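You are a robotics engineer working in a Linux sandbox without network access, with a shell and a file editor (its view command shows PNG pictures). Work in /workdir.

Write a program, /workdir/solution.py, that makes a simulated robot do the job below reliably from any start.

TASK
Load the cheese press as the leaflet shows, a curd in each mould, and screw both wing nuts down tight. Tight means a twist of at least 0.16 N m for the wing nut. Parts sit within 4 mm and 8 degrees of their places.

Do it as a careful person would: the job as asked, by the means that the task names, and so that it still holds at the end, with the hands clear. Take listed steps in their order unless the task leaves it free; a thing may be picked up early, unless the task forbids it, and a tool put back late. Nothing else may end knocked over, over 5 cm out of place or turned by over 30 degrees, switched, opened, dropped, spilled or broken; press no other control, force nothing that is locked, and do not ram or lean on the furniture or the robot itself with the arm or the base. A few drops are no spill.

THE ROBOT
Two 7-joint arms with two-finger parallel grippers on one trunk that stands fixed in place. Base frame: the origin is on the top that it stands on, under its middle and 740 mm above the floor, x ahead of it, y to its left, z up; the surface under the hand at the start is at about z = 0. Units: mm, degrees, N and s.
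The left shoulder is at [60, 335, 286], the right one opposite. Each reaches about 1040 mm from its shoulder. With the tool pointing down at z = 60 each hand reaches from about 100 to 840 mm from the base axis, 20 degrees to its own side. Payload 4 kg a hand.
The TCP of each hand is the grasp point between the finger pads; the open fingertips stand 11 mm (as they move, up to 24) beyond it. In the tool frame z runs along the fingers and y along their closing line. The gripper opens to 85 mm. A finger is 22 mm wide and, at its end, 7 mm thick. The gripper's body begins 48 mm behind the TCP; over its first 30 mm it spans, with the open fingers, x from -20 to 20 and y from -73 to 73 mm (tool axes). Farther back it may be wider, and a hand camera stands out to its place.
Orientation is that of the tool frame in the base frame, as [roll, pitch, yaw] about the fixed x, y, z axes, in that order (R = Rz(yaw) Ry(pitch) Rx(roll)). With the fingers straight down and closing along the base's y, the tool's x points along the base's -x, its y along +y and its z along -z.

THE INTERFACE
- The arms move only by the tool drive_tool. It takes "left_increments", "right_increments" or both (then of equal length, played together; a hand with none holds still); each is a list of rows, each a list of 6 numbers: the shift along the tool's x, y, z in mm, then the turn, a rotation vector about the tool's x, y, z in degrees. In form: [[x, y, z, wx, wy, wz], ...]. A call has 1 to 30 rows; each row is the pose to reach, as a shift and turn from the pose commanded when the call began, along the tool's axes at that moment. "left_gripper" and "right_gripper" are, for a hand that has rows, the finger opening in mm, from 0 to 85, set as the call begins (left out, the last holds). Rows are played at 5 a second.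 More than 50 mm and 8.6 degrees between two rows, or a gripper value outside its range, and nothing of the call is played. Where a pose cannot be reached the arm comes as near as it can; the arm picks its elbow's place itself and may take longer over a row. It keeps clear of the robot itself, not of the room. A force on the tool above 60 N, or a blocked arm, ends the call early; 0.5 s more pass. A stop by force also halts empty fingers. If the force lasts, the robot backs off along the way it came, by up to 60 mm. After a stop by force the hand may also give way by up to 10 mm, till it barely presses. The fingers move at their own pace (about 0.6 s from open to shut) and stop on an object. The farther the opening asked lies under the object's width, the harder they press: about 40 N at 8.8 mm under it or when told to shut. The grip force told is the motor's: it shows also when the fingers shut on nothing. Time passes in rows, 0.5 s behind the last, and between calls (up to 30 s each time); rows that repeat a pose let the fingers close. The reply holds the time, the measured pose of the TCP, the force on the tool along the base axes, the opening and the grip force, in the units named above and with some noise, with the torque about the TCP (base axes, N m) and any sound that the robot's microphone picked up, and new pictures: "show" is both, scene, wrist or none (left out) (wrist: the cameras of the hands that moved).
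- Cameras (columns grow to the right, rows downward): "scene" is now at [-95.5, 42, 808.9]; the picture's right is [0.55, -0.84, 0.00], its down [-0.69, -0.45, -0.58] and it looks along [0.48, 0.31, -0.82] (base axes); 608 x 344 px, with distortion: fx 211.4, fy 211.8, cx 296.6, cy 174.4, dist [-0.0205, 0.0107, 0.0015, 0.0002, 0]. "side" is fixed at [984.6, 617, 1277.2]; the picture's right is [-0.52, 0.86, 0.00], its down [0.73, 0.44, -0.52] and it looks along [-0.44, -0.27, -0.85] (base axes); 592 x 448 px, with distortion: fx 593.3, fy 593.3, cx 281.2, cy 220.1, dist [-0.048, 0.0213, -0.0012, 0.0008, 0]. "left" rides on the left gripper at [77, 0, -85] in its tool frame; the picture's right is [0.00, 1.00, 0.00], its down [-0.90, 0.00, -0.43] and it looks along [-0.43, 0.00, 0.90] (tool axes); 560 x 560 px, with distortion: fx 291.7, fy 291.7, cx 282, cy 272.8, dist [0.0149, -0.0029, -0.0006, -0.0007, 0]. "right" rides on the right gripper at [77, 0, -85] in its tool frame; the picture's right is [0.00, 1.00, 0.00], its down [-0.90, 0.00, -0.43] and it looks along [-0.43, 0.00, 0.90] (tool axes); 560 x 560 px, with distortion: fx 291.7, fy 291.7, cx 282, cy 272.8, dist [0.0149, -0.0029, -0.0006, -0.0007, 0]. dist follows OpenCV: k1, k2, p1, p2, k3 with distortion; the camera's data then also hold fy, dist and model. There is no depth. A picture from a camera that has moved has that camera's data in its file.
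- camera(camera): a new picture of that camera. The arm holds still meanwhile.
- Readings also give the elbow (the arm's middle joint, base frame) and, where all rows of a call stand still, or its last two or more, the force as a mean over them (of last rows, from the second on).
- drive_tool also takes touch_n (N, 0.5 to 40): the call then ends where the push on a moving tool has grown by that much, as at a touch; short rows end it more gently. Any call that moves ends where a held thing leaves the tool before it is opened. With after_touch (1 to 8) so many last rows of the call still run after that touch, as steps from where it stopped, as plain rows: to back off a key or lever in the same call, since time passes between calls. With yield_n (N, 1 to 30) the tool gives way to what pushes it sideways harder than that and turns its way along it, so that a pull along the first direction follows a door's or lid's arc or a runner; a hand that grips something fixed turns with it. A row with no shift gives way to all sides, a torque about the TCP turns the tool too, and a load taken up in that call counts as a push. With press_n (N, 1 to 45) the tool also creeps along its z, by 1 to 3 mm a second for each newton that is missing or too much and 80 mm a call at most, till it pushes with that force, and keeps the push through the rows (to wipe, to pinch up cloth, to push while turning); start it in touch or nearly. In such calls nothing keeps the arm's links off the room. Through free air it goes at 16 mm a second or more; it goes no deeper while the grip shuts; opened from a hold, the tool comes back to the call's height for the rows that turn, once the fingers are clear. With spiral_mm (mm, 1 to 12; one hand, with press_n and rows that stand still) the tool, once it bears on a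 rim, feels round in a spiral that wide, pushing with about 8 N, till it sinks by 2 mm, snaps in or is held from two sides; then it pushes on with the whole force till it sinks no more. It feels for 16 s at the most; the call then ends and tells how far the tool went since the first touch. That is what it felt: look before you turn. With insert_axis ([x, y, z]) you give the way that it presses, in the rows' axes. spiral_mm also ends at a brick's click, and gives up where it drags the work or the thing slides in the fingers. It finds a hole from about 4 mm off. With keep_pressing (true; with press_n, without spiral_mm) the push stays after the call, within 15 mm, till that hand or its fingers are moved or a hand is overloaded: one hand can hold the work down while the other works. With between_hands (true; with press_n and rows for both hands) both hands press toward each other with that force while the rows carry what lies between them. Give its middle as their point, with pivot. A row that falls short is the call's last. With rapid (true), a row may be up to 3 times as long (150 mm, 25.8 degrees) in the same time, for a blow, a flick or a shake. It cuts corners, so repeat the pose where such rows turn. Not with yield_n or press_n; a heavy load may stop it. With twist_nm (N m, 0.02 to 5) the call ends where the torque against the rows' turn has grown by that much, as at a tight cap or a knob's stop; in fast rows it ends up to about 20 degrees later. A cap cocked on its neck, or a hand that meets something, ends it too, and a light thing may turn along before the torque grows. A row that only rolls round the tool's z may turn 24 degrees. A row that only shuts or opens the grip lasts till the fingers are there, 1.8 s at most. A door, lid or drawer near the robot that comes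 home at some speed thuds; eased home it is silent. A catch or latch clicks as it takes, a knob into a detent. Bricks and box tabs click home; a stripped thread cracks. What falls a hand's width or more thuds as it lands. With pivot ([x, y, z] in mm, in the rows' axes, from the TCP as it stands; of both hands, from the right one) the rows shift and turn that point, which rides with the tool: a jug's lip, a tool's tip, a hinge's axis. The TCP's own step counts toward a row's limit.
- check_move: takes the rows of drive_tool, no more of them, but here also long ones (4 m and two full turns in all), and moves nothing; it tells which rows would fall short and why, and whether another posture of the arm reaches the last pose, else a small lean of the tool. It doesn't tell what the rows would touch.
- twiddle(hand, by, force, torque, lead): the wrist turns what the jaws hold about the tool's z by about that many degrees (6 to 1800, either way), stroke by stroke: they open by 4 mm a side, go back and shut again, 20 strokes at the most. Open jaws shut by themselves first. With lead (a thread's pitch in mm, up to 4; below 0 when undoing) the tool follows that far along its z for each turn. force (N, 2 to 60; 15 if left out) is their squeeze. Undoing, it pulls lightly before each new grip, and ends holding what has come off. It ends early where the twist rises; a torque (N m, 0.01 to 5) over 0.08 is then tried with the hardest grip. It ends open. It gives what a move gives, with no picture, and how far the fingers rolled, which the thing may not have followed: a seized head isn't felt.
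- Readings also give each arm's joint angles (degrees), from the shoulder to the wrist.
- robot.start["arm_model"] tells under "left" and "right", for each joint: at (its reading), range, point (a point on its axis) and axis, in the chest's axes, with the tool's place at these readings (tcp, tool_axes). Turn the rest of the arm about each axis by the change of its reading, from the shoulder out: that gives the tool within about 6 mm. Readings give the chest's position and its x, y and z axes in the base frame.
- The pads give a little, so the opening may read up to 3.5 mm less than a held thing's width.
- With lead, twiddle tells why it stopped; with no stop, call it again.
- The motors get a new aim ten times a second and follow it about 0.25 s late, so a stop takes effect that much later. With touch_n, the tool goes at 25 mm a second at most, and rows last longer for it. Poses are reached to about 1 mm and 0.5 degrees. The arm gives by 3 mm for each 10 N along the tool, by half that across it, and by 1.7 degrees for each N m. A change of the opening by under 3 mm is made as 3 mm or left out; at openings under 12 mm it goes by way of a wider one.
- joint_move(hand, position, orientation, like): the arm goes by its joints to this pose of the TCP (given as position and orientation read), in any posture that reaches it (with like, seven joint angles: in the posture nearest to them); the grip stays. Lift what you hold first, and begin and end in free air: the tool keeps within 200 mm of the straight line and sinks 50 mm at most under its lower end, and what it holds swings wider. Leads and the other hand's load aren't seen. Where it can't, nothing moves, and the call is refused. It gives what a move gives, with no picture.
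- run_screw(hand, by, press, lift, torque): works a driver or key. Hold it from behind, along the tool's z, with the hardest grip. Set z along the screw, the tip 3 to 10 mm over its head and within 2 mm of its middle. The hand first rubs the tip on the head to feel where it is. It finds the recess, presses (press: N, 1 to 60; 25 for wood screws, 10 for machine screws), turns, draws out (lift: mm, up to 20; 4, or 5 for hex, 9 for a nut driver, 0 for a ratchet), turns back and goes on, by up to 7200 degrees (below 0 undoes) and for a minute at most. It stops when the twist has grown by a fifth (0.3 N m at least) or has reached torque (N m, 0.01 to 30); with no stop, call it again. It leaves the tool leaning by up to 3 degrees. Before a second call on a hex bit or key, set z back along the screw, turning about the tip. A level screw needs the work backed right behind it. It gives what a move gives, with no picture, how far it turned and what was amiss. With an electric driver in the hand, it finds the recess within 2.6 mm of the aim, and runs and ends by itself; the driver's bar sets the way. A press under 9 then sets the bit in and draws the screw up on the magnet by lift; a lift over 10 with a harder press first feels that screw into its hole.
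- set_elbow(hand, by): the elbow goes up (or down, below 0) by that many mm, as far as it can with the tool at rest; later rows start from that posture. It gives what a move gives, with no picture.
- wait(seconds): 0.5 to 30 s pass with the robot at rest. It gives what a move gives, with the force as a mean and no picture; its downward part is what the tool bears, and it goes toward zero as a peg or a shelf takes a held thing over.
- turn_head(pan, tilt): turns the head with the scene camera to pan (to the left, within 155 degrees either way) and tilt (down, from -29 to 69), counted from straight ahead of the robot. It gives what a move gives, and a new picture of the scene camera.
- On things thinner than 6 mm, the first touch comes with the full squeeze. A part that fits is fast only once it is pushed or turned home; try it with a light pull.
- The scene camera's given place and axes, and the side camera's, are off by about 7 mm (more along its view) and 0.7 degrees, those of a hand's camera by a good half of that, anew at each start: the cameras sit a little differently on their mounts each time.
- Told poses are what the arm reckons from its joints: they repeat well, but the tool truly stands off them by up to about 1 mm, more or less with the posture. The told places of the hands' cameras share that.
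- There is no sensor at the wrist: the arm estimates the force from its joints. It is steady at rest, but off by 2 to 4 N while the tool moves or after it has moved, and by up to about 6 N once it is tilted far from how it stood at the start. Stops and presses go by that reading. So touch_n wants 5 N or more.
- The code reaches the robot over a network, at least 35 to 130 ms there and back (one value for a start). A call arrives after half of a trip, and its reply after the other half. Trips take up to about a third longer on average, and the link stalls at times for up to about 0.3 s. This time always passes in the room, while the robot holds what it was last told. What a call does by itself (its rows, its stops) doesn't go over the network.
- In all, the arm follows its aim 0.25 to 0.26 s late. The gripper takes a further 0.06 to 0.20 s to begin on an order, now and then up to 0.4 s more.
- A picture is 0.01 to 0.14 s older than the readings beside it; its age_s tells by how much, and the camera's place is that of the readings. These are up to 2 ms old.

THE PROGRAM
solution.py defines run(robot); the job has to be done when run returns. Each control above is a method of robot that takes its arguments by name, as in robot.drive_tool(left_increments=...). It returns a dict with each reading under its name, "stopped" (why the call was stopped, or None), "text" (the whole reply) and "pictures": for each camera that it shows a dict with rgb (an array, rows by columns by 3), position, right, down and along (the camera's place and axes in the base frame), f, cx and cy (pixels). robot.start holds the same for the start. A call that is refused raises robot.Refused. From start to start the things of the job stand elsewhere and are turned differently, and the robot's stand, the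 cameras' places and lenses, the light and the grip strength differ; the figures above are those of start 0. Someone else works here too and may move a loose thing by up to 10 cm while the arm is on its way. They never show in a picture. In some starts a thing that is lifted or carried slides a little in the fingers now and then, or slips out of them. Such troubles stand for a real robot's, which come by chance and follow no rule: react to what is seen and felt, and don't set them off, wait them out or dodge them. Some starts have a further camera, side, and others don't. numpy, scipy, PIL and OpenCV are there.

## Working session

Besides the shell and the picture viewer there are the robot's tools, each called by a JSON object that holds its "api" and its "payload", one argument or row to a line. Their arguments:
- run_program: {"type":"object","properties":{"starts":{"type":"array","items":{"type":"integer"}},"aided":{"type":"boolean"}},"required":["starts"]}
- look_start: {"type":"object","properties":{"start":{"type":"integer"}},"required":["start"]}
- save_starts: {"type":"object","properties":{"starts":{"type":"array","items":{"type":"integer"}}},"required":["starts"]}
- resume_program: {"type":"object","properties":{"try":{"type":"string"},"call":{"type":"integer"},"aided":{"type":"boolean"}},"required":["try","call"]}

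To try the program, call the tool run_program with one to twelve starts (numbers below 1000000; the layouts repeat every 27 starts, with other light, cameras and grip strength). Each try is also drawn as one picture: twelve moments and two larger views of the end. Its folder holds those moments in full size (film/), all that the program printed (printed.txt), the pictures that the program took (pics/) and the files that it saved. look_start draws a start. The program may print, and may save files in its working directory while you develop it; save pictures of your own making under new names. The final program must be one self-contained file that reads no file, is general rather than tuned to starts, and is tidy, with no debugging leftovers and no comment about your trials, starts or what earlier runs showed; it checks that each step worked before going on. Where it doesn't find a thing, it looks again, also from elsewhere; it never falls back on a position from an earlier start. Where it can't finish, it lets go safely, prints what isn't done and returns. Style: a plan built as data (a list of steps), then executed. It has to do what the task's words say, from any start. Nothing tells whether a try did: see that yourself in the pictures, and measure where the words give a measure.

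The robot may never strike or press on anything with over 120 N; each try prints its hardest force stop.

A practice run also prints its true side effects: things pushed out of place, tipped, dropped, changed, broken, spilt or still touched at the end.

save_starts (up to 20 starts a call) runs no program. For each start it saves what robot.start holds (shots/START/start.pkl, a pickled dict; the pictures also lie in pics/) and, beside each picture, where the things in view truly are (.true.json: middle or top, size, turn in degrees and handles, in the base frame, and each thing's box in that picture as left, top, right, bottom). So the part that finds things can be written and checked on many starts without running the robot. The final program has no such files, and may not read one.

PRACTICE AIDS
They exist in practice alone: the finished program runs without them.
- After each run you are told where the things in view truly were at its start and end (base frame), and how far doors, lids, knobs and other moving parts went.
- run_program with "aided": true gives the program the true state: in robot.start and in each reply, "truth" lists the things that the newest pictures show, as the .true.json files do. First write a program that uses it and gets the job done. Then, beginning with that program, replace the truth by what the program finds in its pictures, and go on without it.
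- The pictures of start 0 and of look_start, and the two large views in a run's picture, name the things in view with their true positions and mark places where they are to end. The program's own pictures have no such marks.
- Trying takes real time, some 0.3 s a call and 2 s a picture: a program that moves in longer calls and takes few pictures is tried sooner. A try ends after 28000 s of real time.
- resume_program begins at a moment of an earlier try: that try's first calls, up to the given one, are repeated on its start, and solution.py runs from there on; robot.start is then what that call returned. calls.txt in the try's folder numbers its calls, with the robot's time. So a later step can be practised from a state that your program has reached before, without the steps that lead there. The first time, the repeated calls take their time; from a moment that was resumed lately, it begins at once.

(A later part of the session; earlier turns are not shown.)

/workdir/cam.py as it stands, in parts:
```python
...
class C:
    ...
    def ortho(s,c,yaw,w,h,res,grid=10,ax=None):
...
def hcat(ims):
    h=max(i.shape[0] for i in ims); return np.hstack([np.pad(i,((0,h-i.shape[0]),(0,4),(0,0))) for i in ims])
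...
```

```bash
cd /workdir; ls -l --time-style=full-iso runs/008_start1/solution.py runs/008_start1/film.png solution.py| cut -c25-; cat > exlib.py <<'E'
import numpy as np, cv2, json
from scipy.spatial.transform import Rotation as Rot
def rpy(o): return Rot.from_euler('xyz',o,degrees=True).as_matrix()
def Rz(a): return Rot.from_euler('z',a,degrees=True).as_matrix()
def frame(h,lean=0): return Rz(h)@np.diag([1.,-1,-1])@Rot.from_euler('y',lean,degrees=True).as_matrix()
def wrap(a): return (a+180)%360-180
def tip(w): return 11+0.93*(np.sqrt(57.15**2-(w/2-4.9)**2)-43)
def u(a): return np.array([np.cos(np.radians(a)),np.sin(np.radians(a))])
SH={'left':np.array([60,330.]),'right':np.array([60,-330.])}
class A:
    def __init__(s,robot):
        s.r=robot; s.last=robot.start; s.cmd={h:s.pose(h) for h in SH}; s.quiet=False
    def pose(s,h): return np.array(s.last[h+'_position'],float),rpy(s.last[h+'_orientation'])
    def rel(s,h,P):
        p0,R0=s.cmd[h]; return [[float(v) for v in np.r_[R0.T@(p-p0),Rot.from_matrix(R0.T@R).as_rotvec(degrees=True)]] for p,R in P]
    def play(s,h,P,grip=None,hold=1,**k):
        P=list(P)+[P[-1]]*hold
        while P:
            n=min(len(P),30)
            rows=s.rel(h,P[:n]); big=[i for i,r in enumerate(rows) if np.linalg.norm(r[3:])>160]
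            if big: n=big[0]
            if grip is not None: k[h+'_gripper']=grip
            s.last=s.r.drive_tool(**{h+'_increments':rows[:n]},**k)
            s.cmd[h]=P[n-1]; P=P[n:]
            if s.last['stopped']: s.cmd[h]=s.pose(h); break
            if np.linalg.norm(s.pose(h)[0]-s.cmd[h][0])>12: s.say(h,1); raise Exception('short '+s.last['text'][:200])
        s.say(h); return s.last
    def go(s,h,p,R=None,grip=None,step=45,ang=8,**k):
        p0,R0=s.cmd[h]; R=R0 if R is None else R; p=np.array(p,float); w=Rot.from_matrix(R0.T@R).as_rotvec()
        n=int(max(1,np.ceil(np.linalg.norm(p-p0)/step),np.ceil(np.degrees(np.linalg.norm(w))/ang)))
        return s.play(h,[(p0+(p-p0)*t,R0@Rot.from_rotvec(w*t).as_matrix()) for t in np.arange(1,n+1)/n],grip,**k)
    def cyl(s,h,p,R):
        y=R[:,1]; hd=np.degrees(np.arctan2(y[0],-y[1])); l=np.degrees(np.arctan2(R[2,0],-R[2,2])); d=(p-R[:,2]*310)[:2]-SH[h]; az=np.degrees(np.arctan2(d[1],d[0]))
        return np.array([np.linalg.norm(d),az,p[2],wrap(hd-az),l])
    def to(s,h,p,hd,lean=0,grip=None):
        a=s.cyl(h,*s.cmd[h]); b=s.cyl(h,np.array(p,float),frame(hd,lean)); q7=s.last[h+'_joint angles'][6]
        for n in range(1,200):
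            P=[]
            for t in np.arange(n+1)/n:
                c=a+(b-a)*t; R=frame(c[1]+c[3],c[4]); P.append((np.r_[SH[h]+c[0]*u(c[1])+R[:2,2]*310,c[2]],R))
            if all(np.linalg.norm(P[i][0]-P[i+1][0])<48 and Rot.from_matrix(P[i][1].T@P[i+1][1]).magnitude()<.145 for i in range(n)): break
        s.play(h,P[1:],grip)
        if not s.quiet: print('    phi',round(b[3]),'r',round(b[0]),s.last[h+'_joint angles'],s.last[h+'_elbow'])
    def say(s,h,f=0):
        l=s.last
        if f or not s.quiet or l['stopped']: print(round(l['time']),h[0],l[h+'_position'],l[h+'_orientation'],'F',l[h+'_ft_force'],'Tz',l[h+'_wrist_torque'][2],'w',l[h+'_gripper_width'],l[h+'_grasp_force'],(l['stopped'] or '')[:70])
    def grip(s,h,w,n=2): return s.play(h,[s.cmd[h]]*n,w,hold=0)
    def pic(s,h): return s.r.camera(camera=h)
    def look(s,h,pt,dist,hd,tilt=0):
        R=frame(hd,25.5-tilt); al=R@np.array([-0.43,0,0.903]); c=np.array(pt)-al*dist
        s.to(h,c-R@np.array([77,0,-85.]),hd,25.5-tilt); return s.pic(h)
    def settle(s,h,p,tol=.35):
        for i in range(4):
            e=np.array(p)-s.pose(h)[0]
            if np.linalg.norm(e)<tol: break
            q=s.quiet; s.quiet=True; s.go(h,s.cmd[h][0]+e*.7); s.quiet=q
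    def truth(s,name,near,cam='side'):
        t=[t for t in s.r.camera(camera=cam)['truth'] if t['name']==name]
        return min(t,key=lambda t:np.linalg.norm(np.array(t['centre'][:2])-near[:2]))
    def jm(s,h,p,R,like=None):
        o=Rot.from_matrix(R).as_euler('xyz',degrees=True); k={'like':like} if like else {}
        s.last=s.r.joint_move(hand=h,position=[float(v) for v in p],orientation=[float(v) for v in o],**k); s.cmd[h]=s.pose(h); s.say(h); print('   jm',s.last[h+'_joint angles'],s.last[h+'_elbow'])
    def up(s,h,z=320):
        p,R=s.cmd[h]; s.go(h,(p[0],p[1],z),R)
    def pick(s,h,name,xy,ztip,w,hd,op,cl,off=(0,0)):
        for i in range(3):
            s.quiet=True
            s.to(h,(*xy,320),hd,0,op); z=ztip+tip(w)
            t=s.truth(name,np.array(xy),h); xy=t['centre'][:2]; q=np.array(xy)+off; print('PICK',name,t['centre'],t['tilt'])
            s.go(h,(*q,z+40)); s.go(h,(*q,z),step=20); s.settle(h,(*q,z),tol=.5); s.quiet=False; s.grip(h,cl,3); s.quiet=True; s.go(h,(*q,z+30),step=15); s.up(h)
            if not s.last['stopped']: break
        s.quiet=False
    def place(s,h,xy,ztip,w,hd,op,z0=25,touch=6):
        s.quiet=True
        s.to(h,(*xy,320),hd); z=ztip+tip(w)
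        s.go(h,(*xy,z+z0)); s.settle(h,(*xy,z+z0)); s.pic(h); c=s.cmd[h][0]
        s.quiet=False
        if touch: s.go(h,(*c[:2],z-6),step=4,touch_n=touch,hold=0)
        else: s.go(h,(*c[:2],z),step=8)
        print('   tip z',round(s.last[h+'_position'][2]-tip(w),1),'expected',ztip)
        s.quiet=True; s.grip(h,op,3); s.up(h); s.quiet=False
def show(t,names=None): print('; '.join(f"{x['name'][-8:]} {x['centre']} y{x['yaw']} t{x['tilt']}" for x in t['truth'] if not names or any(n in x['name'] for n in names)))
E
cat > e1.py <<'E'
def run(robot):
    a=A(robot); L,R='left','right'
    show(robot.camera(camera='side'))
    print(a.last['left_joint angles'],a.last['right_joint angles'])
    a.to(L,(400,100,400),-90,90)
    a.jm(R,(400,-330,330),frame(0),[0,20,0,90,0,70,0])
    a.to(R,(400,-330,400),0)
    a.to(L,(500,150,400),0,0)
    a.to(R,(430,-180,400),90,90); a.pic(R)
    a.to(L,(500,150,400),-90,0,20); a.pic(R)
    a.to(L,(350,480,350),0)
    for p,hd in [((400,-330,330),0),((400,-330,330),120),((400,-330,330),-120),((400,-330,330),0),((300,200,330),60),((100,100,330),90),((300,-600,330),-45),((220,-330,330),0),((700,-330,330),0),((400,-330,330),0)]:
        a.to(R,p,hd)
E
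cat exlib.py e1.py > solution.py
```

```text
 1403910 1970-01-01 00:00:00.000000000 +0000 runs/008_start1/film.png
    5237 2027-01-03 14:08:22.257548373 +0000 runs/008_start1/solution.py
    5237 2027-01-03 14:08:10.482280404 +0000 solution.py
```

{"api": "resume_program", "payload": {
  "try": "008_start1",
  "call": 168,
  "aided": true
}}

```text
start 1: the program ran to its end; ended at 298 s after 21 calls; force stops 0; side effects: none; picture: runs/009_start1/film.png
truly, at the start (base frame, mm): cheese press base middle [315.0, -86.0, 109.0], turned -99.0 degrees; whey tray middle [134.0, 163.0, 10.0], turned -109.0 degrees; pressing bar middle [226.0, -404.0, 10.0], turned -99.0 degrees; cheese mould middle [285.0, 444.0, 35.0], turned 37.0 degrees; fresh curd middle [413.0, 177.0, 27.0], turned -156.0 degrees; cheese follower middle [406.0, 434.0, 22.0], turned -20.0 degrees; coil spring middle [358.0, -315.0, 20.0], turned -120.0 degrees; thick washer middle [148.0, -190.0, 4.0], turned -13.0 degrees; cheese mould middle [456.0, -1.0, 35.0], turned 14.0 degrees; fresh curd middle [531.0, -89.0, 27.0], turned 27.0 degrees; cheese follower middle [613.0, 6.0, 22.0], turned 99.0 degrees; coil spring middle [276.0, -525.0, 9.0], turned -29.0 degrees; thick washer middle [162.0, -258.0, 4.0], turned 14.0 degrees; wing nut middle [419.0, -305.0, 10.0], turned -133.0 degrees; wing nut middle [419.0, -221.0, 10.0], turned -111.0 degrees; leaflet middle [562.0, -422.0, 133.0], turned -98.0 degrees
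truly, at the end (base frame, mm): cheese press base middle [315.0, -86.0, 109.0], turned -99.0 degrees; whey tray middle [316.0, -86.0, 45.0], turned -99.0 degrees; pressing bar middle [226.0, -404.0, 10.0], turned -99.0 degrees; cheese mould middle [308.0, -125.0, 74.0], turned -61.0 degrees; fresh curd middle [308.0, -125.0, 70.0], turned 109.0 degrees; cheese follower middle [308.0, -125.0, 119.0], turned -119.0 degrees; coil spring middle [358.0, -315.0, 20.0], turned -120.0 degrees; thick washer middle [148.0, -190.0, 4.0], turned -13.0 degrees; cheese mould middle [321.0, -47.0, 74.0], turned 95.0 degrees; fresh curd middle [321.0, -46.0, 70.0], turned 107.0 degrees; cheese follower middle [321.0, -47.0, 119.0], turned -174.0 degrees; coil spring middle [276.0, -525.0, 9.0], turned -29.0 degrees; thick washer middle [162.0, -258.0, 4.0], turned 14.0 degrees; wing nut middle [419.0, -305.0, 10.0], turned -133.0 degrees; wing nut middle [419.0, -221.0, 10.0], turned -111.0 degrees; leaflet middle [562.0, -422.0, 133.0], turned -98.0 degrees
 -0.7, 0.2] Tz -0.05 w 20.1 0.1 
    phi 0 r 340 [-15.3, 3.9, -16.0, 85.6, 0.9, 90.5, -0.9] [85.0, -342.9, 706.0]
249 l [499.5, 150.3, 400.1] [-179.9, 0.0, 0.3] F [0.7, -1.2, 0.0] Tz -0.02 w 44.8 0.1 
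    phi 22 r 475 [33.7, 23.0, 20.1, 61.2, -7.7, 97.1, -16.3] [202.0, 241.9, 672.0]
253 r [430.9, -181.5, 401.0] [6.4, -89.8, -96.6] F [3.7, 0.7, 1.2] Tz 0.44 w 20.1 0.0 
    phi 113 r 403 [-55.6, 40.3, -47.9, 111.2, -59.8, 79.1, 133.9] [205.0, -555.8, 610.1]
256 l [499.9, 150.5, 399.3] [179.9, 0.0, -90.0] F [1.3, 0.7, -0.4] Tz 0.09 w 20.1 0.2 
    phi -68 r 475 [24.1, 22.7, 3.5, 60.8, -1.3, 96.5, 68.9] [211.0, 268.1, 674.0]
259 l [349.2, 480.4, 349.5] [-179.9, -0.3, 0.1] F [2.3, 0.0, -1.5] Tz 0.04 w 20.1 0.0 
    phi -27 r 326 [-2.2, 1.3, 26.4, 97.5, -0.6, 81.1, 28.5] [72.1, 337.0, 706.0]
263 r [400.4, -331.1, 329.3] [-179.9, 0.0, -0.4] F [2.0, -0.8, -0.4] Tz 0.01 w 20.1 0.1 
    phi 0 r 340 [-4.6, 4.7, -4.4, 97.5, 0.2, 77.9, -0.3] [93.1, -338.0, 705.0]
267 r [400.4, -330.7, 329.3] [179.9, -0.5, 119.7] F [2.4, -1.7, 1.2] Tz -0.05 w 20.1 0.0 
    phi 120 r 340 [-10.7, 5.0, -11.0, 97.3, 0.5, 78.0, 119.3] [94.0, -342.1, 705.1]
274 r [400.2, -330.0, 329.3] [180.0, 0.2, -120.3] F [0.6, 0.3, 0.5] Tz -0.06 w 20.1 0.1 
    phi -120 r 340 [2.2, 4.3, 2.8, 97.9, -0.4, 77.7, -119.6] [91.9, -333.8, 705.0]
278 r [399.9, -330.5, 329.5] [-179.8, 0.2, -0.3] F [1.9, 0.0, -0.2] Tz -0.03 w 20.1 0.0 
    phi 0 r 340 [-3.5, 4.7, -3.3, 97.5, 0.1, 78.0, -0.1] [93.9, -337.1, 705.1]
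282 r [302.4, 200.5, 332.3] [-179.8, -0.1, 59.9] F [0.2, -0.6, 0.7] Tz 0.06 w 20.1 0.1 
    phi -6 r 582 [57.0, 41.6, -22.7, 43.5, 14.8, 96.8, -12.7] [216.0, -100.0, 602.0]
284 r [102.5, 101.0, 332.4] [-179.8, -0.4, 89.4] F [2.0, 1.1, 1.0] Tz 0.02 w 20.1 0.0 
    phi 5 r 432 [59.3, 20.3, -36.0, 81.1, 11.7, 82.1, -5.8] [138.0, -210.9, 682.0]
289 r [298.5, -600.0, 327.9] [-179.7, 0.4, -45.1] F [1.7, -0.5, -0.1] Tz 0.03 w 20.1 0.0 
    phi 3 r 361 [-29.5, 7.3, 22.6, 95.2, -3.1, 78.5, 7.4] [106.0, -363.0, 703.0]
292 r [219.6, -329.9, 329.8] [-179.9, 0.0, -0.2] F [1.2, -1.2, 0.3] Tz 0.1 w 20.1 0.1 
    phi 0 r 160 [-5.5, -21.1, -2.7, 118.2, -1.1, 83.0, 2.8] [-91.9, -321.0, 678.3]
295 r [700.1, -331.5, 328.2] [-179.8, 0.1, -0.2] F [2.1, -0.6, 1.8] Tz 0.05 w 20.1 0.1 
    phi 0 r 640 [-0.5, 56.0, -1.2, 12.2, 0.9, 111.9, -0.1] [409.1, -338.1, 521.0]
298 r [399.9, -330.5, 329.7] [-179.8, 0.0, -0.3] F [2.9, 0.0, -0.4] Tz 0.09 w 20.1 0.0 
    phi 0 r 340 [-3.7, 4.5, -3.6, 97.6, 0.1, 77.8, -0.1] [92.1, -338.0, 705.0]
```

```bash
cd /workdir; head -9 runs/009_start1/printed.txt | cut -c1-150; ls runs/009_start1/pics | tr '\n' ' '; python3 - <<'E'
from cam import *
import glob
f=sorted(glob.glob('runs/009_start1/pics/*right.png'))[-2:]
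a=C(f[0]).ortho((500,150,500),0,320,320,.5,20,ax=((1,0,0),(0,0,-1)))
b=C(f[1]).ortho((500,150,500),0,320,320,.5,20,ax=((1,0,0),(0,0,-1)))
cv2.imwrite('v/a.png',hcat([a,b]))
E
```

```text
ess base [315.0, -86.0, 109.0] y-99.0 t0; hey tray [316.0, -86.0, 45.0] y-99.0 t0; sing bar [226.0, -404.0, 10.0] y-99.0 t0; se mould [308.0, -125.0, 
[-49.8, 3.1, -23.7, 95.8, 1.2, 81.3, 125.1] [-40.7, 60.7, -132.7, 103.3, 46.3, 117.4, 175.4]
234 l [400.2, 100.7, 399.8] [-171.0, -89.8, -99.0] F [0.9, -2.4, -1.7] Tz -0.24 w 44.8 0.1 
    phi -103 r 349 [-44.3, 32.7, -42.6, 121.1, -72.1, 75.9, 143.0] [215.0, 490.9, 642.1]
243 r [399.9, -329.6, 330.4] [179.7, -0.1, 0.3] F [1.6, -0.1, 1.4] Tz -0.04 w 20.1 0.1 
   jm [-15.2, 5.0, -16.8, 97.2, 1.8, 77.9, -1.7] [92.1, -344.9, 705.0]
245 r [399.2, -331.0, 399.5] [-179.8, -0.1, -0.3] F [1.6, -0.7, 0.2] Tz -0.05 w 20.1 0.1 
    phi 0 r 340 [-15.3, 3.9, -16.0, 85.6, 0.9, 90.5, -0.9] [85.0, -342.9, 706.0]
249 l [499.5, 150.3, 400.1] [-179.9, 0.0, 0.3] F [0.7, -1.2, 0.0] Tz -0.02 w 44.8 0.1 
201_side.json 201_side.png 208_right.json 208_right.png 210_right.json 210_right.png 
```

View /workdir/v/a.png

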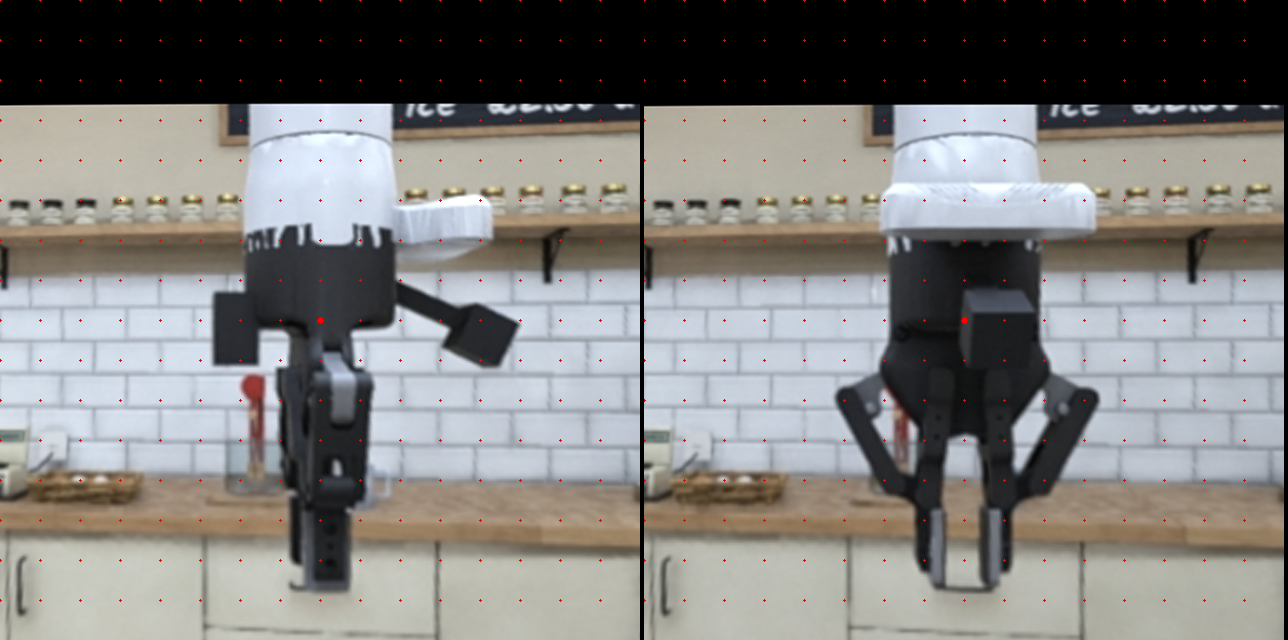

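```bash
cd /workdir; tail -1 runs/009_start1/calls.txt; cat >> exlib.py <<'E'
def leanpick(a,h,pt,hd,lean,w,op,cl,s=6,xo=None):
    R=frame(hd,lean); xo=(-np.sign(lean)*5 if xo is None else xo); g=np.array([xo,0,tip(w)-s]); p=np.array(pt,float)-R@g
    a.quiet=True; a.to(h,(*(p-R[:,2]*40)[:2],330),hd,lean,op); a.go(h,p-R[:,2]*40); a.go(h,p,step=15); a.settle(h,p,.5); a.quiet=False; a.grip(h,cl,3); a.quiet=True; a.go(h,p+[0,0,30],step=15); a.pic(h); a.up(h,330); a.quiet=False
    return g
def leanplace(a,h,pt,hd,lean,g,op):
    R=frame(hd,lean); p=np.array(pt,float)-R@g
    a.quiet=True; a.to(h,(*p[:2],330),hd,lean); a.go(h,p+[0,0,15]); a.quiet=False; a.go(h,p+[0,0,.5],step=5); a.grip(h,op,3); a.quiet=True; a.go(h,p-R[:,2]*40,step=20); a.pic(h); a.up(h,330); a.quiet=False
E
cat > e1.py <<'E'
def run(robot):
    a=A(robot); B=np.array([315.0,-86.]); by=-99
    L,R='left','right'
    R1,R2=B+112*u(by),B-112*u(by)
    a.pick(R,'pressing bar',(226,-404),4,36,-99,60,20)
    a.place(R,B,145,36,81,55,z0=85)
    a.pick(R,'coil spring',(358,-315),22,18,-10,45,10)
    a.place(R,R1,161+22,18,-9,35,z0=70)
    # lying spring
    g=leanpick(a,R,(276,-525,9.5),-119,0,18,40,10,s=8,xo=0)
    leanplace(a,R,(500,60,9.5),90,0,g,35)
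    a.to(R,(330,-330,330),0)
    t=a.truth('coil spring',np.array([500,60])); print(t)
    g=leanpick(a,L,np.array(t['centre'])+[0,8,.5],-90,55,18,40,10)
    leanplace(a,L,(500,60,28),-90,-35,g,40)
    t=a.truth('coil spring',np.array([500,60])); print(t)
    a.pick(L,'coil spring',(500,60),22,18,-30,45,10)
    a.place(L,R2,161+22,18,-9,35,z0=70)
    a.to(L,(350,450,330),0)
    a.pick(R,'thick washer',(148,-190),1.5,28,60,45,15)
    a.place(R,R1,202.5,28,-9,45,z0=25)
    a.pick(R,'thick washer',(162,-258),1.5,28,60,45,15)
    a.place(R,R2,202.5,28,-9,45,z0=25)
    g=leanpick(a,R,(*(np.array([419,-305])+7*u(137)),9.5),-43,0,48,65,30,s=8,xo=0)
    leanplace(a,R,(500,60,9.5),90,0,g,65)
    a.to(R,(330,-330,330),0)
    show(robot.camera(camera='side'))
E
cat exlib.py e1.py > solution.py
```

```text
189 297.9 s drive_tool
```

{"api": "resume_program", "payload": {
  "try": "009_start1",
  "call": 189,
  "aided": true
}}

```text
start 1: the program crashed; ended at 305 s after 3 calls; force stops 0; side effects: none; picture: runs/010_start1/film.png
truly, at the start (base frame, mm): cheese press base middle [315.0, -86.0, 109.0], turned -99.0 degrees; whey tray middle [134.0, 163.0, 10.0], turned -109.0 degrees; pressing bar middle [226.0, -404.0, 10.0], turned -99.0 degrees; cheese mould middle [285.0, 444.0, 35.0], turned 37.0 degrees; fresh curd middle [413.0, 177.0, 27.0], turned -156.0 degrees; cheese follower middle [406.0, 434.0, 22.0], turned -20.0 degrees; coil spring middle [358.0, -315.0, 20.0], turned -120.0 degrees; thick washer middle [148.0, -190.0, 4.0], turned -13.0 degrees; cheese mould middle [456.0, -1.0, 35.0], turned 14.0 degrees; fresh curd middle [531.0, -89.0, 27.0], turned 27.0 degrees; cheese follower middle [613.0, 6.0, 22.0], turned 99.0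 degrees; coil spring middle [276.0, -525.0, 9.0], turned -29.0 degrees; thick washer middle [162.0, -258.0, 4.0], turned 14.0 degrees; wing nut middle [419.0, -305.0, 10.0], turned -133.0 degrees; wing nut middle [419.0, -221.0, 10.0], turned -111.0 degrees; leaflet middle [562.0, -422.0, 133.0], turned -98.0 degrees
truly, at the end (base frame, mm): cheese press base middle [315.0, -86.0, 109.0], turned -99.0 degrees; whey tray middle [316.0, -86.0, 45.0], turned -99.0 degrees; pressing bar middle [226.0, -404.0, 10.0], turned -99.0 degrees; cheese mould middle [308.0, -125.0, 74.0], turned -61.0 degrees; cheese follower middle [308.0, -125.0, 119.0], turned -119.0 degrees; coil spring middle [358.0, -315.0, 20.0], turned -120.0 degrees; thick washer middle [148.0, -190.0, 4.0], turned -13.0 degrees; cheese mould middle [321.0, -47.0, 74.0], turned 95.0 degrees; cheese follower middle [321.0, -47.0, 119.0], turned -174.0 degrees; coil spring middle [276.0, -525.0, 9.0], turned -29.0 degrees; thick washer middle [162.0, -258.0, 4.0], turned 14.0 degrees; wing nut middle [419.0, -305.0, 10.0], turned -133.0 degrees; wing nut middle [419.0, -221.0, 10.0], turned -111.0 degrees; peg board middle [300.0, -387.0, 12.0], turned -98.0 degrees; leaflet middle [562.0, -422.0, 133.0], turned -98.0 degrees
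PICK pressing bar [226.0, -404.0, 10.0] 0
305 r [226.3, -404.6, 128.3] [179.8, 0.1, -98.8] F [1.7, -0.6, 0.8] Tz -0.2 w 60.0 0.0 
Traceback (most recent call last):
  File "solution.py", line 94, in run
    a.pick(R,'pressing bar',(226,-404),4,36,-99,60,20)
    ~~~~~~^^^^^^^^^^^^^^^^^^^^^^^^^^^^^^^^^^^^^^^^^^^^
  File "solution.py", line 70, in pick
    s.go(h,(*q,z+40)); s.go(h,(*q,z),step=20); s.settle(h,(*q,z),tol=.5); s.quiet=False; s.grip(h,cl,3); s.quiet=True; s.go(h,(*q,z+30),step=15); s.up(h)
    ~~~~^^^^^^^^^^^^^
  File "solution.py", line 31, in go
    return s.play(h,[(p0+(p-p0)*t,R0@Rot.from_rotvec(w*t).as_matrix()) for t in np.arange(1,n+1)/n],grip,**k)
           ~~~~~~^^^^^^^^^^^^^^^^^^^^^^^^^^^^^^^^^^^^^^^^^^^^^^^^^^^^^^^^^^^^^^^^^^^^^^^^^^^^^^^^^^^^^^^^^^^^
  File "solution.py", line 26, in play
    if np.linalg.norm(s.pose(h)[0]-s.cmd[h][0])>12: s.say(h,1); raise Exception('short '+s.last['text'][:200])
                                                                ^^^^^^^^^^^^^^^^^^^^^^^^^^^^^^^^^^^^^^^^^^^^^^
Exception: short time: 304.6
left_position: [349.9, 480.1, 349.4]
left_orientation: [179.8, 0.3, 0.1]
left_ft_force: [2.0, 0.3, -1.6]
left_wrist_torque: [0.01, 0.21, -0.06]
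left_gripper_width: 20.1
left_grasp_force: 0
```

```bash
cd /workdir; cut -c1-220 runs/010_start1/printed.txt | head -40;  tail -1 runs/010_start1/calls.txt
```

```text
PICK pressing bar [226.0, -404.0, 10.0] 0
305 r [226.3, -404.6, 128.3] [179.8, 0.1, -98.8] F [1.7, -0.6, 0.8] Tz -0.2 w 60.0 0.0 
Traceback (most recent call last):
  File "solution.py", line 94, in run
    a.pick(R,'pressing bar',(226,-404),4,36,-99,60,20)
    ~~~~~~^^^^^^^^^^^^^^^^^^^^^^^^^^^^^^^^^^^^^^^^^^^^
  File "solution.py", line 70, in pick
    s.go(h,(*q,z+40)); s.go(h,(*q,z),step=20); s.settle(h,(*q,z),tol=.5); s.quiet=False; s.grip(h,cl,3); s.quiet=True; s.go(h,(*q,z+30),step=15); s.up(h)
    ~~~~^^^^^^^^^^^^^
  File "solution.py", line 31, in go
    return s.play(h,[(p0+(p-p0)*t,R0@Rot.from_rotvec(w*t).as_matrix()) for t in np.arange(1,n+1)/n],grip,**k)
           ~~~~~~^^^^^^^^^^^^^^^^^^^^^^^^^^^^^^^^^^^^^^^^^^^^^^^^^^^^^^^^^^^^^^^^^^^^^^^^^^^^^^^^^^^^^^^^^^^^
  File "solution.py", line 26, in play
    if np.linalg.norm(s.pose(h)[0]-s.cmd[h][0])>12: s.say(h,1); raise Exception('short '+s.last['text'][:200])
                                                                ^^^^^^^^^^^^^^^^^^^^^^^^^^^^^^^^^^^^^^^^^^^^^^
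Exception: short time: 304.6
left_position: [349.9, 480.1, 349.4]
left_orientation: [179.8, 0.3, 0.1]
left_ft_force: [2.0, 0.3, -1.6]
left_wrist_torque: [0.01, 0.21, -0.06]
left_gripper_width: 20.1
left_grasp_force: 0
192 304.6 s drive_tool
```

```bash
cd /workdir; python3 - <<'E'
s=open('e1.py').read()
s=s.replace("""    a.pick(R,'pressing bar',(226,-404),4,36,-99,60,20)
    a.place(R,B,145,36,81,55,z0=85)
""","""    g=leanpick(a,R,(226,-404,14),81,35,36,60,20,s=7,xo=0)
    Rr=frame(81,35); p=np.r_[B,141+14]-Rr@g
    a.to(R,(*p[:2],330),81,35); a.go(R,p+[0,0,85]); a.settle(R,p+[0,0,85]); a.pic(R); c=a.cmd[R][0]; a.go(R,c-[0,0,90],step=4,touch_n=6,hold=0); print(p); a.grip(R,55); a.go(R,a.cmd[R][0]-Rr[:,2]*30); a.up(R,330)
""").replace("(148,-190),1.5,28,60,45,15","(148,-190),1.5,28,60,45,15")
s=s.replace("a.pick(R,'thick washer',(148,-190),1.5,28,60,45,15)\n    a.place(R,R1,202.5,28,-9,45,z0=25)","a.pick(L,'thick washer',(148,-190),1.5,28,-30,45,15)\n    a.place(L,R1,202.5,28,-9,45,z0=25)")
s=s.replace("a.pick(R,'thick washer',(162,-258),1.5,28,60,45,15)\n    a.place(R,R2,202.5,28,-9,45,z0=25)","a.pick(L,'thick washer',(162,-258),1.5,28,-30,45,15)\n    a.place(L,R2,202.5,28,-9,45,z0=25)\n    a.to(L,(350,450,330),0)")
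s=s.replace("    a.to(L,(350,450,330),0)\n    a.pick(L,'thick","    a.to(R,(330,-560,330),-30)\n    a.pick(L,'thick")
s=s.replace("g=leanpick(a,R,(276,-525,9.5),-119,0,18","g=leanpick(a,R,(276,-525,9.5),-119,0,18")
open('e1.py','w').write(s)
E
cat exlib.py e1.py > solution.py
```

```text
(no output)
```

{"api": "resume_program", "payload": {
  "try": "009_start1",
  "call": 189,
  "aided": true
}}

```text
start 1: the program crashed; ended at 421 s after 76 calls; force stops 0; side effects: none; picture: runs/011_start1/film.png
truly, at the start (base frame, mm): cheese press base middle [315.0, -86.0, 109.0], turned -99.0 degrees; whey tray middle [134.0, 163.0, 10.0], turned -109.0 degrees; pressing bar middle [226.0, -404.0, 10.0], turned -99.0 degrees; cheese mould middle [285.0, 444.0, 35.0], turned 37.0 degrees; fresh curd middle [413.0, 177.0, 27.0], turned -156.0 degrees; cheese follower middle [406.0, 434.0, 22.0], turned -20.0 degrees; coil spring middle [358.0, -315.0, 20.0], turned -120.0 degrees; thick washer middle [148.0, -190.0, 4.0], turned -13.0 degrees; cheese mould middle [456.0, -1.0, 35.0], turned 14.0 degrees; fresh curd middle [531.0, -89.0, 27.0], turned 27.0 degrees; cheese follower middle [613.0, 6.0, 22.0], turned 99.0 degrees; coil spring middle [276.0, -525.0, 9.0], turned -29.0 degrees; thick washer middle [162.0, -258.0, 4.0], turned 14.0 degrees; wing nut middle [419.0, -305.0, 10.0], turned -133.0 degrees; wing nut middle [419.0, -221.0, 10.0], turned -111.0 degrees; leaflet middle [562.0, -422.0, 133.0], turned -98.0 degrees
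truly, at the end (base frame, mm): cheese press base middle [315.0, -86.0, 109.0], turned -99.0 degrees; whey tray middle [316.0, -86.0, 45.0], turned -99.0 degrees; pressing bar middle [315.0, -86.0, 154.0], turned -99.0 degrees; cheese mould middle [308.0, -125.0, 74.0], turned -61.0 degrees; cheese follower middle [308.0, -125.0, 118.0], turned -118.0 degrees; coil spring middle [298.0, -197.0, 176.0], turned -122.0 degrees; thick washer middle [148.0, -190.0, 4.0], turned -13.0 degrees; cheese mould middle [321.0, -47.0, 74.0], turned 95.0 degrees; cheese follower middle [321.0, -47.0, 119.0], turned -174.0 degrees; coil spring middle [540.0, 47.0, 9.0], turned -54.0 degrees; thick washer middle [162.0, -258.0, 4.0], turned 14.0 degrees; wing nut middle [419.0, -305.0, 10.0], turned -133.0 degrees; wing nut middle [419.0, -221.0, 10.0], turned -111.0 degrees; peg board middle [300.0, -387.0, 12.0], turned -98.0 degrees; leaflet middle [562.0, -422.0, 133.0], turned -98.0 degrees; slate board middle [519.0, 194.0, 4.0], turned -98.0 degrees
 0.1 
394 r [329.6, -329.7, 329.9] [-179.9, 0.0, 0.0] F [2.4, 1.0, -0.7] Tz 0.0 w 35.7 0.1 
    phi 0 r 270 [-92.9, -20.7, -65.7, 105.8, -19.0, 83.5, 30.8] [58.9, -175.9, 677.0]
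{'name': 'coil spring', 'centre': [499.0, 62.0, 9.0], 'size': [19.0, 19.0, 40.0], 'yaw': -180.0, 'tilt': 90, 'foot_top_z': [-4.0, 21.0]}
404 l [499.2, 81.9, 24.2] [179.9, -55.1, -90.0] F [0.9, -0.5, -1.2] Tz -0.04 w 17.5 28.0 
407 l [498.5, 81.6, 231.6] [179.9, -54.9, -89.9] F [1.4, -1.2, -1.2] Tz -0.22 w 9.9 0.1 stopped in row 5 (left hand): the held thing left the tool; the comman
416 l [499.4, 45.8, 39.9] [-179.9, 35.1, -89.9] F [1.4, 1.5, 0.8] Tz 0.17 w 9.9 0.1 
417 l [499.4, 45.8, 39.9] [-179.9, 35.1, -89.9] F [1.2, 1.7, 0.8] Tz 0.17 w 39.9 0.0 
421 l [499.1, 23.6, 310.0] [-179.6, 34.7, -89.9] F [1.1, 1.4, -0.3] Tz 0.16 w 39.9 0.1 
Traceback (most recent call last):
  File "solution.py", line 105, in run
    leanplace(a,L,(500,60,28),-90,-35,g,40)
    ~~~~~~~~~^^^^^^^^^^^^^^^^^^^^^^^^^^^^^^
  File "solution.py", line 89, in leanplace
    a.quiet=True; a.to(h,(*p[:2],330),hd,lean); a.go(h,p+[0,0,15]); a.quiet=False; a.go(h,p+[0,0,.5],step=5); a.grip(h,op,3); a.quiet=True; a.go(h,p-R[:,2]*40,step=20); a.pic(h); a.up(h,330); a.quiet=False
                                                                                                                                                                                   ~~~~^^^^^^^
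  File "solution.py", line 64, in up
    p,R=s.cmd[h]; s.go(h,(p[0],p[1],z),R)
                  ~~~~^^^^^^^^^^^^^^^^^^^
  File "solution.py", line 31, in go
    return s.play(h,[(p0+(p-p0)*t,R0@Rot.from_rotvec(w*t).as_matrix()) for t in np.arange(1,n+1)/n],grip,**k)
           ~~~~~~^^^^^^^^^^^^^^^^^^^^^^^^^^^^^^^^^^^^^^^^^^^^^^^^^^^^^^^^^^^^^^^^^^^^^^^^^^^^^^^^^^^^^^^^^^^^
  File "solution.py", line 26, in play
    if np.linalg.norm(s.pose(h)[0]-s.cmd[h][0])>12: s.say(h,1); raise Exception('short '+s.last['text'][:200])
                                                                ^^^^^^^^^^^^^^^^^^^^^^^^^^^^^^^^^^^^^^^^^^^^^^
Exception: short time: 420.9
left_position: [499.1, 23.6, 310.0]
left_orientation: [-179.6, 34.7, -89.9]
left_ft_force: [1.1, 1.4, -0.3]
left_wrist_torque: [-0.02, 0.29, 0.16]
left_gripper_width: 39.9
left_grasp_force
```

```bash
cd /workdir; head -c 3500 runs/011_start1/printed.txt;  tail -1 runs/011_start1/calls.txt
```

```text
311 r [224.7, -413.4, 27.5] [-179.7, -35.1, 81.1] F [1.2, -0.9, 1.7] Tz -0.02 w 36.1 40.7 
317 r [312.9, -95.3, 331.6] [-179.8, -35.1, 81.2] F [1.7, 0.8, -1.5] Tz -0.07 w 36.1 40.6 
    phi 66 r 233 [-67.0, -19.2, -59.0, 118.5, -52.8, 79.3, 105.1] [-4.2, -201.2, 681.0]
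319 r [312.8, -95.3, 254.1] [-179.8, -35.1, 81.1] F [3.5, 0.1, -0.6] Tz 0.27 w 36.1 40.4 
328 r [314.0, -94.3, 168.2] [-179.7, -35.0, 81.2] F [2.5, 0.4, 0.0] Tz 0.18 w 36.1 40.5 stopped in row 23 (right hand): the force on the tool changed by as mu
[313.587304   -94.91941152 167.89702355]
330 r [314.0, -94.3, 168.2] [-179.7, -35.0, 81.2] F [2.1, 0.2, 1.1] Tz 0.13 w 55.1 0.0 
330 r [311.1, -112.0, 192.9] [-179.8, -35.1, 81.2] F [1.0, 0.5, 1.5] Tz 0.06 w 55.1 0.0 
332 r [310.2, -112.8, 329.9] [-179.8, -35.0, 81.2] F [0.7, 1.7, 1.9] Tz -0.09 w 55.1 0.0 
PICK coil spring [358.0, -315.0, 20.0] 0
342 r [358.2, -314.9, 46.3] [-179.9, 0.0, -10.1] F [0.0, -0.3, -0.9] Tz -0.03 w 17.5 26.7 
356 r [297.5, -196.6, 202.5] [-179.9, 0.0, -9.3] F [1.5, -1.4, 1.2] Tz -0.02 w 17.5 26.7 stopped in row 20 (right hand): the force on the tool changed by as mu
   tip z 178.5 expected 183
372 r [275.9, -525.5, 26.1] [180.0, 0.0, -118.9] F [1.5, 0.2, 0.8] Tz -0.05 w 17.5 29.2 
386 r [499.8, 61.3, 26.1] [179.8, 0.0, 90.2] F [0.2, -0.8, 1.4] Tz -0.01 w 17.5 30.0 
388 r [499.9, 61.2, 26.1] [179.8, 0.0, 90.2] F [0.5, -1.1, 1.6] Tz -0.01 w 35.7 0.1 
394 r [329.6, -329.7, 329.9] [-179.9, 0.0, 0.0] F [2.4, 1.0, -0.7] Tz 0.0 w 35.7 0.1 
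    phi 0 r 270 [-92.9, -20.7, -65.7, 105.8, -19.0, 83.5, 30.8] [58.9, -175.9, 677.0]
{'name': 'coil spring', 'centre': [499.0, 62.0, 9.0], 'size': [19.0, 19.0, 40.0], 'yaw': -180.0, 'tilt': 90, 'foot_top_z': [-4.0, 21.0]}
404 l [499.2, 81.9, 24.2] [179.9, -55.1, -90.0] F [0.9, -0.5, -1.2] Tz -0.04 w 17.5 28.0 
407 l [498.5, 81.6, 231.6] [179.9, -54.9, -89.9] F [1.4, -1.2, -1.2] Tz -0.22 w 9.9 0.1 stopped in row 5 (left hand): the held thing left the tool; the comman
416 l [499.4, 45.8, 39.9] [-179.9, 35.1, -89.9] F [1.4, 1.5, 0.8] Tz 0.17 w 9.9 0.1 
417 l [499.4, 45.8, 39.9] [-179.9, 35.1, -89.9] F [1.2, 1.7, 0.8] Tz 0.17 w 39.9 0.0 
421 l [499.1, 23.6, 310.0] [-179.6, 34.7, -89.9] F [1.1, 1.4, -0.3] Tz 0.16 w 39.9 0.1 
Traceback (most recent call last):
  File "solution.py", line 105, in run
    leanplace(a,L,(500,60,28),-90,-35,g,40)
    ~~~~~~~~~^^^^^^^^^^^^^^^^^^^^^^^^^^^^^^
  File "solution.py", line 89, in leanplace
    a.quiet=True; a.to(h,(*p[:2],330),hd,lean); a.go(h,p+[0,0,15]); a.quiet=False; a.go(h,p+[0,0,.5],step=5); a.grip(h,op,3); a.quiet=True; a.go(h,p-R[:,2]*40,step=20); a.pic(h); a.up(h,330); a.quiet=False
                                                                                                                                                                                   ~~~~^^^^^^^
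  File "solution.py", line 64, in up
    p,R=s.cmd[h]; s.go(h,(p[0],p[1],z),R)
                  ~~~~^^^^^^^^^^^^^^^^^^^
  File "solution.py", line 31, in go
    return s.play(h,[(p0+(p-p0)*t,R0@Rot.from_rotvec(w*t).as_matrix()) for t in np.arange(1,n+1)/n],grip,**k)
           ~~~~~~^^^^^^^^^^^^^^^^^^^^^^^^^^^^^^^^^^^^^^^^^^^^^^^^^^^^^^^^^^^^^^^^^^^^^^^^^^^^^^^^^^^^^^^^^^^^
  File "solution.py", line 26, in play
    if np.linalg.norm(s.pose(h)[0]-s.cm265 420.9 s drive_tool
```

```bash
cd /workdir; sed -i 's/a.to(h,(\*(p-R\[:,2\]\*40)\[:2\],330),hd,lean,op)/a.to(h,(*(p-R[:,2]*40)[:2],zt),hd,lean,op)/; s/s=6,xo=None):/s=6,xo=None,zt=330):/; s/pt,hd,lean,g,op):/pt,hd,lean,g,op,zt=330):/; s/a.up(h,330); a.quiet=False/a.up(h,zt); a.quiet=False/; s/a.to(h,(\*p\[:2\],330),hd,lean)/a.to(h,(*p[:2],zt),hd,lean)/' exlib.py
cat > e1.py <<'E'
def run(robot):
    a=A(robot); B=np.array([315.0,-86.]); by=-99
    L,R='left','right'
    R1,R2=B+112*u(by),B-112*u(by)
    a.to(L,(520,150,200),-120,20)
    g=leanpick(a,L,(*(np.array([540,47])+8*u(36)),9.5),-144,55,18,40,10,zt=120)
    leanplace(a,L,(500,90,28),-110,-35,g,40,zt=120)
    t=a.truth('coil spring',np.array([500,90])); print(t)
    a.pick(L,'coil spring',(500,90),22,18,-30,45,10)
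    a.place(L,R2,161+22,18,-9,35,z0=70)
    show(robot.camera(camera='side'),['bar','spring','follow'])
    a.to(R,(330,-560,330),-30)
    a.pick(L,'thick washer',(148,-190),1.5,28,-30,45,15)
    a.place(L,R1,202.5,28,-9,45,z0=25)
    a.pick(L,'thick washer',(162,-258),1.5,28,-30,45,15)
    a.place(L,R2,202.5,28,-9,45,z0=25)
    a.to(L,(350,450,330),0)
    g=leanpick(a,R,(*(np.array([419,-305])+7*u(137)),9.5),-43,0,48,65,30,s=8,xo=0)
    leanplace(a,R,(500,60,9.5),90,0,g,65)
    a.to(R,(330,-330,330),0)
    show(robot.camera(camera='side'),['bar','spring','follow','wash','nut'])
E
cat exlib.py e1.py > solution.py
```

```text
(no output)
```

{"api": "resume_program", "payload": {
  "try": "011_start1",
  "call": 264,
  "aided": true
}}

```text
start 1: the program crashed; ended at 479 s after 44 calls; force stops 0; side effects: none; picture: runs/012_start1/film.png
truly, at the start (base frame, mm): cheese press base middle [315.0, -86.0, 109.0], turned -99.0 degrees; whey tray middle [134.0, 163.0, 10.0], turned -109.0 degrees; pressing bar middle [226.0, -404.0, 10.0], turned -99.0 degrees; cheese mould middle [285.0, 444.0, 35.0], turned 37.0 degrees; fresh curd middle [413.0, 177.0, 27.0], turned -156.0 degrees; cheese follower middle [406.0, 434.0, 22.0], turned -20.0 degrees; coil spring middle [358.0, -315.0, 20.0], turned -120.0 degrees; thick washer middle [148.0, -190.0, 4.0], turned -13.0 degrees; cheese mould middle [456.0, -1.0, 35.0], turned 14.0 degrees; fresh curd middle [531.0, -89.0, 27.0], turned 27.0 degrees; cheese follower middle [613.0, 6.0, 22.0], turned 99.0 degrees; coil spring middle [276.0, -525.0, 9.0], turned -29.0 degrees; thick washer middle [162.0, -258.0, 4.0], turned 14.0 degrees; wing nut middle [419.0, -305.0, 10.0], turned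 -133.0 degrees; wing nut middle [419.0, -221.0, 10.0], turned -111.0 degrees; leaflet middle [562.0, -422.0, 133.0], turned -98.0 degrees
truly, at the end (base frame, mm): cheese press base middle [315.0, -86.0, 109.0], turned -99.0 degrees; whey tray middle [316.0, -86.0, 45.0], turned -99.0 degrees; pressing bar middle [315.0, -85.0, 151.0], turned -99.0 degrees; cheese mould middle [308.0, -125.0, 74.0], turned -61.0 degrees; cheese follower middle [309.0, -125.0, 119.0], turned -118.0 degrees; coil spring middle [298.0, -195.0, 181.0], turned -122.0 degrees; thick washer middle [148.0, -190.0, 4.0], turned -13.0 degrees; cheese mould middle [321.0, -47.0, 74.0], turned 95.0 degrees; cheese follower middle [321.0, -47.0, 119.0], turned -174.0 degrees; coil spring middle [333.0, 25.0, 181.0], turned 135.0 degrees; thick washer middle [162.0, -258.0, 4.0], turned 14.0 degrees; wing nut middle [419.0, -305.0, 10.0], turned -133.0 degrees; wing nut middle [419.0, -221.0, 10.0], turned -111.0 degrees; leaflet middle [562.0, -422.0, 133.0], turned -98.0 degrees; peg board middle [300.0, -387.0, 12.0], turned -98.0 degrees
420 l [519.5, 150.0, 200.2] [-179.8, -20.0, -120.2] F [2.3, -0.9, -0.9] Tz 0.01 w 39.5 0.0 
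    phi -110 r 521 [5.3, 34.9, -7.3, 82.0, -15.7, 70.4, 114.9] [300.1, 313.0, 631.1]
430 l [556.6, 58.1, 23.5] [-179.6, -53.8, -143.6] F [1.0, -0.5, -0.6] Tz 0.02 w 9.5 0.0 
439 l [494.6, 76.6, 41.5] [-179.3, 35.8, -108.6] F [1.0, 1.9, 0.0] Tz 0.01 w 9.5 0.0 
441 l [494.6, 76.6, 41.5] [-179.3, 35.8, -108.6] F [0.8, 1.9, -0.1] Tz 0.0 w 40.7 0.2 
{'name': 'coil spring', 'centre': [545.0, -54.0, 20.0], 'size': [19.0, 19.0, 40.0], 'yaw': 112.0, 'tilt': 0, 'foot_top_z': [0.0, 40.0]}
PICK coil spring [545.0, -54.0, 20.0] 0
456 l [544.1, -54.5, 46.1] [-179.0, -0.3, -29.2] F [1.9, 1.3, -1.2] Tz -0.01 w 18.6 34.2 
472 l [333.1, 24.8, 207.0] [-179.4, -0.9, -8.3] F [-0.2, 0.5, 0.4] Tz 0.04 w 18.6 33.4 stopped in row 20 (left hand): the force on the tool changed by as muc
   tip z 183.0 expected 183
sing bar [315.0, -85.0, 151.0] y-99.0 t0; follower [309.0, -125.0, 119.0] y-118.0 t0; l spring [298.0, -195.0, 181.0] y-122.0 t0; follower [321.0, -47.0, 119.0] y-174.0 t0; l spring [333.0, 25.0, 181.0] y135.0 t1
477 r [330.1, -560.3, 330.0] [179.9, 0.2, -29.9] F [1.6, 0.6, -0.2] Tz 0.18 w 35.7 0.1 
    phi 10 r 355 [-163.4, -21.5, -97.0, 93.8, -21.2, 84.0, 38.3] [209.9, -271.9, 674.9]
479 l [159.3, -183.1, 319.4] [-179.7, 0.2, -28.9] F [1.8, 1.2, -1.7] Tz 0.02 w 44.8 0.1 
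Traceback (most recent call last):
  File "solution.py", line 102, in run
    a.pick(L,'thick washer',(148,-190),1.5,28,-30,45,15)
    ~~~~~~^^^^^^^^^^^^^^^^^^^^^^^^^^^^^^^^^^^^^^^^^^^^^^
  File "solution.py", line 68, in pick
    s.to(h,(*xy,320),hd,0,op); z=ztip+tip(w)
    ~~~~^^^^^^^^^^^^^^^^^^^^^
  File "solution.py", line 42, in to
    s.play(h,P[1:],grip)
    ~~~~~~^^^^^^^^^^^^^^
  File "solution.py", line 26, in play
    if np.linalg.norm(s.pose(h)[0]-s.cmd[h][0])>12: s.say(h,1); raise Exception('short '+s.last['text'][:200])
                                                                ^^^^^^^^^^^^^^^^^^^^^^^^^^^^^^^^^^^^^^^^^^^^^^
Exception: short time: 479.4
left_position: [159.3, -183.1, 319.4]
left_orientation: [-179.7, 0.2, -28.9]
left_ft_force: [1.8, 1.2, -1.7]
left_wrist_torque: [-0.2, 0.35, 0.02]
left_gripper_width: 44.8
left_grasp_force
```

```bash
cd /workdir; head -c 2000 runs/012_start1/printed.txt;  tail -1 runs/012_start1/calls.txt
```

```text
420 l [519.5, 150.0, 200.2] [-179.8, -20.0, -120.2] F [2.3, -0.9, -0.9] Tz 0.01 w 39.5 0.0 
    phi -110 r 521 [5.3, 34.9, -7.3, 82.0, -15.7, 70.4, 114.9] [300.1, 313.0, 631.1]
430 l [556.6, 58.1, 23.5] [-179.6, -53.8, -143.6] F [1.0, -0.5, -0.6] Tz 0.02 w 9.5 0.0 
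439 l [494.6, 76.6, 41.5] [-179.3, 35.8, -108.6] F [1.0, 1.9, 0.0] Tz 0.01 w 9.5 0.0 
441 l [494.6, 76.6, 41.5] [-179.3, 35.8, -108.6] F [0.8, 1.9, -0.1] Tz 0.0 w 40.7 0.2 
{'name': 'coil spring', 'centre': [545.0, -54.0, 20.0], 'size': [19.0, 19.0, 40.0], 'yaw': 112.0, 'tilt': 0, 'foot_top_z': [0.0, 40.0]}
PICK coil spring [545.0, -54.0, 20.0] 0
456 l [544.1, -54.5, 46.1] [-179.0, -0.3, -29.2] F [1.9, 1.3, -1.2] Tz -0.01 w 18.6 34.2 
472 l [333.1, 24.8, 207.0] [-179.4, -0.9, -8.3] F [-0.2, 0.5, 0.4] Tz 0.04 w 18.6 33.4 stopped in row 20 (left hand): the force on the tool changed by as muc
   tip z 183.0 expected 183
sing bar [315.0, -85.0, 151.0] y-99.0 t0; follower [309.0, -125.0, 119.0] y-118.0 t0; l spring [298.0, -195.0, 181.0] y-122.0 t0; follower [321.0, -47.0, 119.0] y-174.0 t0; l spring [333.0, 25.0, 181.0] y135.0 t1
477 r [330.1, -560.3, 330.0] [179.9, 0.2, -29.9] F [1.6, 0.6, -0.2] Tz 0.18 w 35.7 0.1 
    phi 10 r 355 [-163.4, -21.5, -97.0, 93.8, -21.2, 84.0, 38.3] [209.9, -271.9, 674.9]
479 l [159.3, -183.1, 319.4] [-179.7, 0.2, -28.9] F [1.8, 1.2, -1.7] Tz 0.02 w 44.8 0.1 
Traceback (most recent call last):
  File "solution.py", line 102, in run
    a.pick(L,'thick washer',(148,-190),1.5,28,-30,45,15)
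    ~~~~~~^^^^^^^^^^^^^^^^^^^^^^^^^^^^^^^^^^^^^^^^^^^^^^
  File "solution.py", line 68, in pick
    s.to(h,(*xy,320),hd,0,op); z=ztip+tip(w)
    ~~~~^^^^^^^^^^^^^^^^^^^^^
  File "solution.py", line 42, in to
    s.play(h,P[1:],grip)
    ~~~~~~^^^^^^^^^^^^^^
  File "solution.py", lin308 479.4 s drive_tool
```

```bash
cd /workdir; cat > e1.py <<'E'
def run(robot):
    a=A(robot); B=np.array([315.0,-86.]); by=-99
    L,R='left','right'
    R1,R2=B+112*u(by),B-112*u(by)
    a.to(L,(350,450,330),0)
    a.jm(R,(400,-400,330),frame(0),[0,20,0,90,0,70,0])
    for xy,r,l in (((148,-190),R1,-22),((162,-258),R2,-30)):
        g=leanpick(a,R,(*xy,6.5),90,l,28,45,15,s=5,xo=6,zt=250)
        Rr=frame(10,l); p=np.r_[r,201+6.5]-Rr@g
        a.up(R,300); a.to(R,(*p[:2],300),10,l); a.go(R,p+[0,0,25]); a.settle(R,p+[0,0,25]); a.pic(R); c=a.cmd[R][0]; a.go(R,c-[0,0,24],step=3,touch_n=6,hold=0); print(p); a.grip(R,45); a.up(R,300)
    a.jm(R,(400,-400,330),frame(0),[0,20,0,90,0,70,0])
    g=leanpick(a,R,(*(np.array([419,-305])+7*u(137)),9.5),-43,0,48,65,30,s=8,xo=0,zt=300)
    leanplace(a,R,(500,60,9.5),90,0,g,65,zt=300)
    a.to(R,(330,-330,330),0)
    show(robot.camera(camera='side'),['bar','spring','follow','wash','nut'])
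E
cat exlib.py e1.py > solution.py
```

```text
(no output)
```

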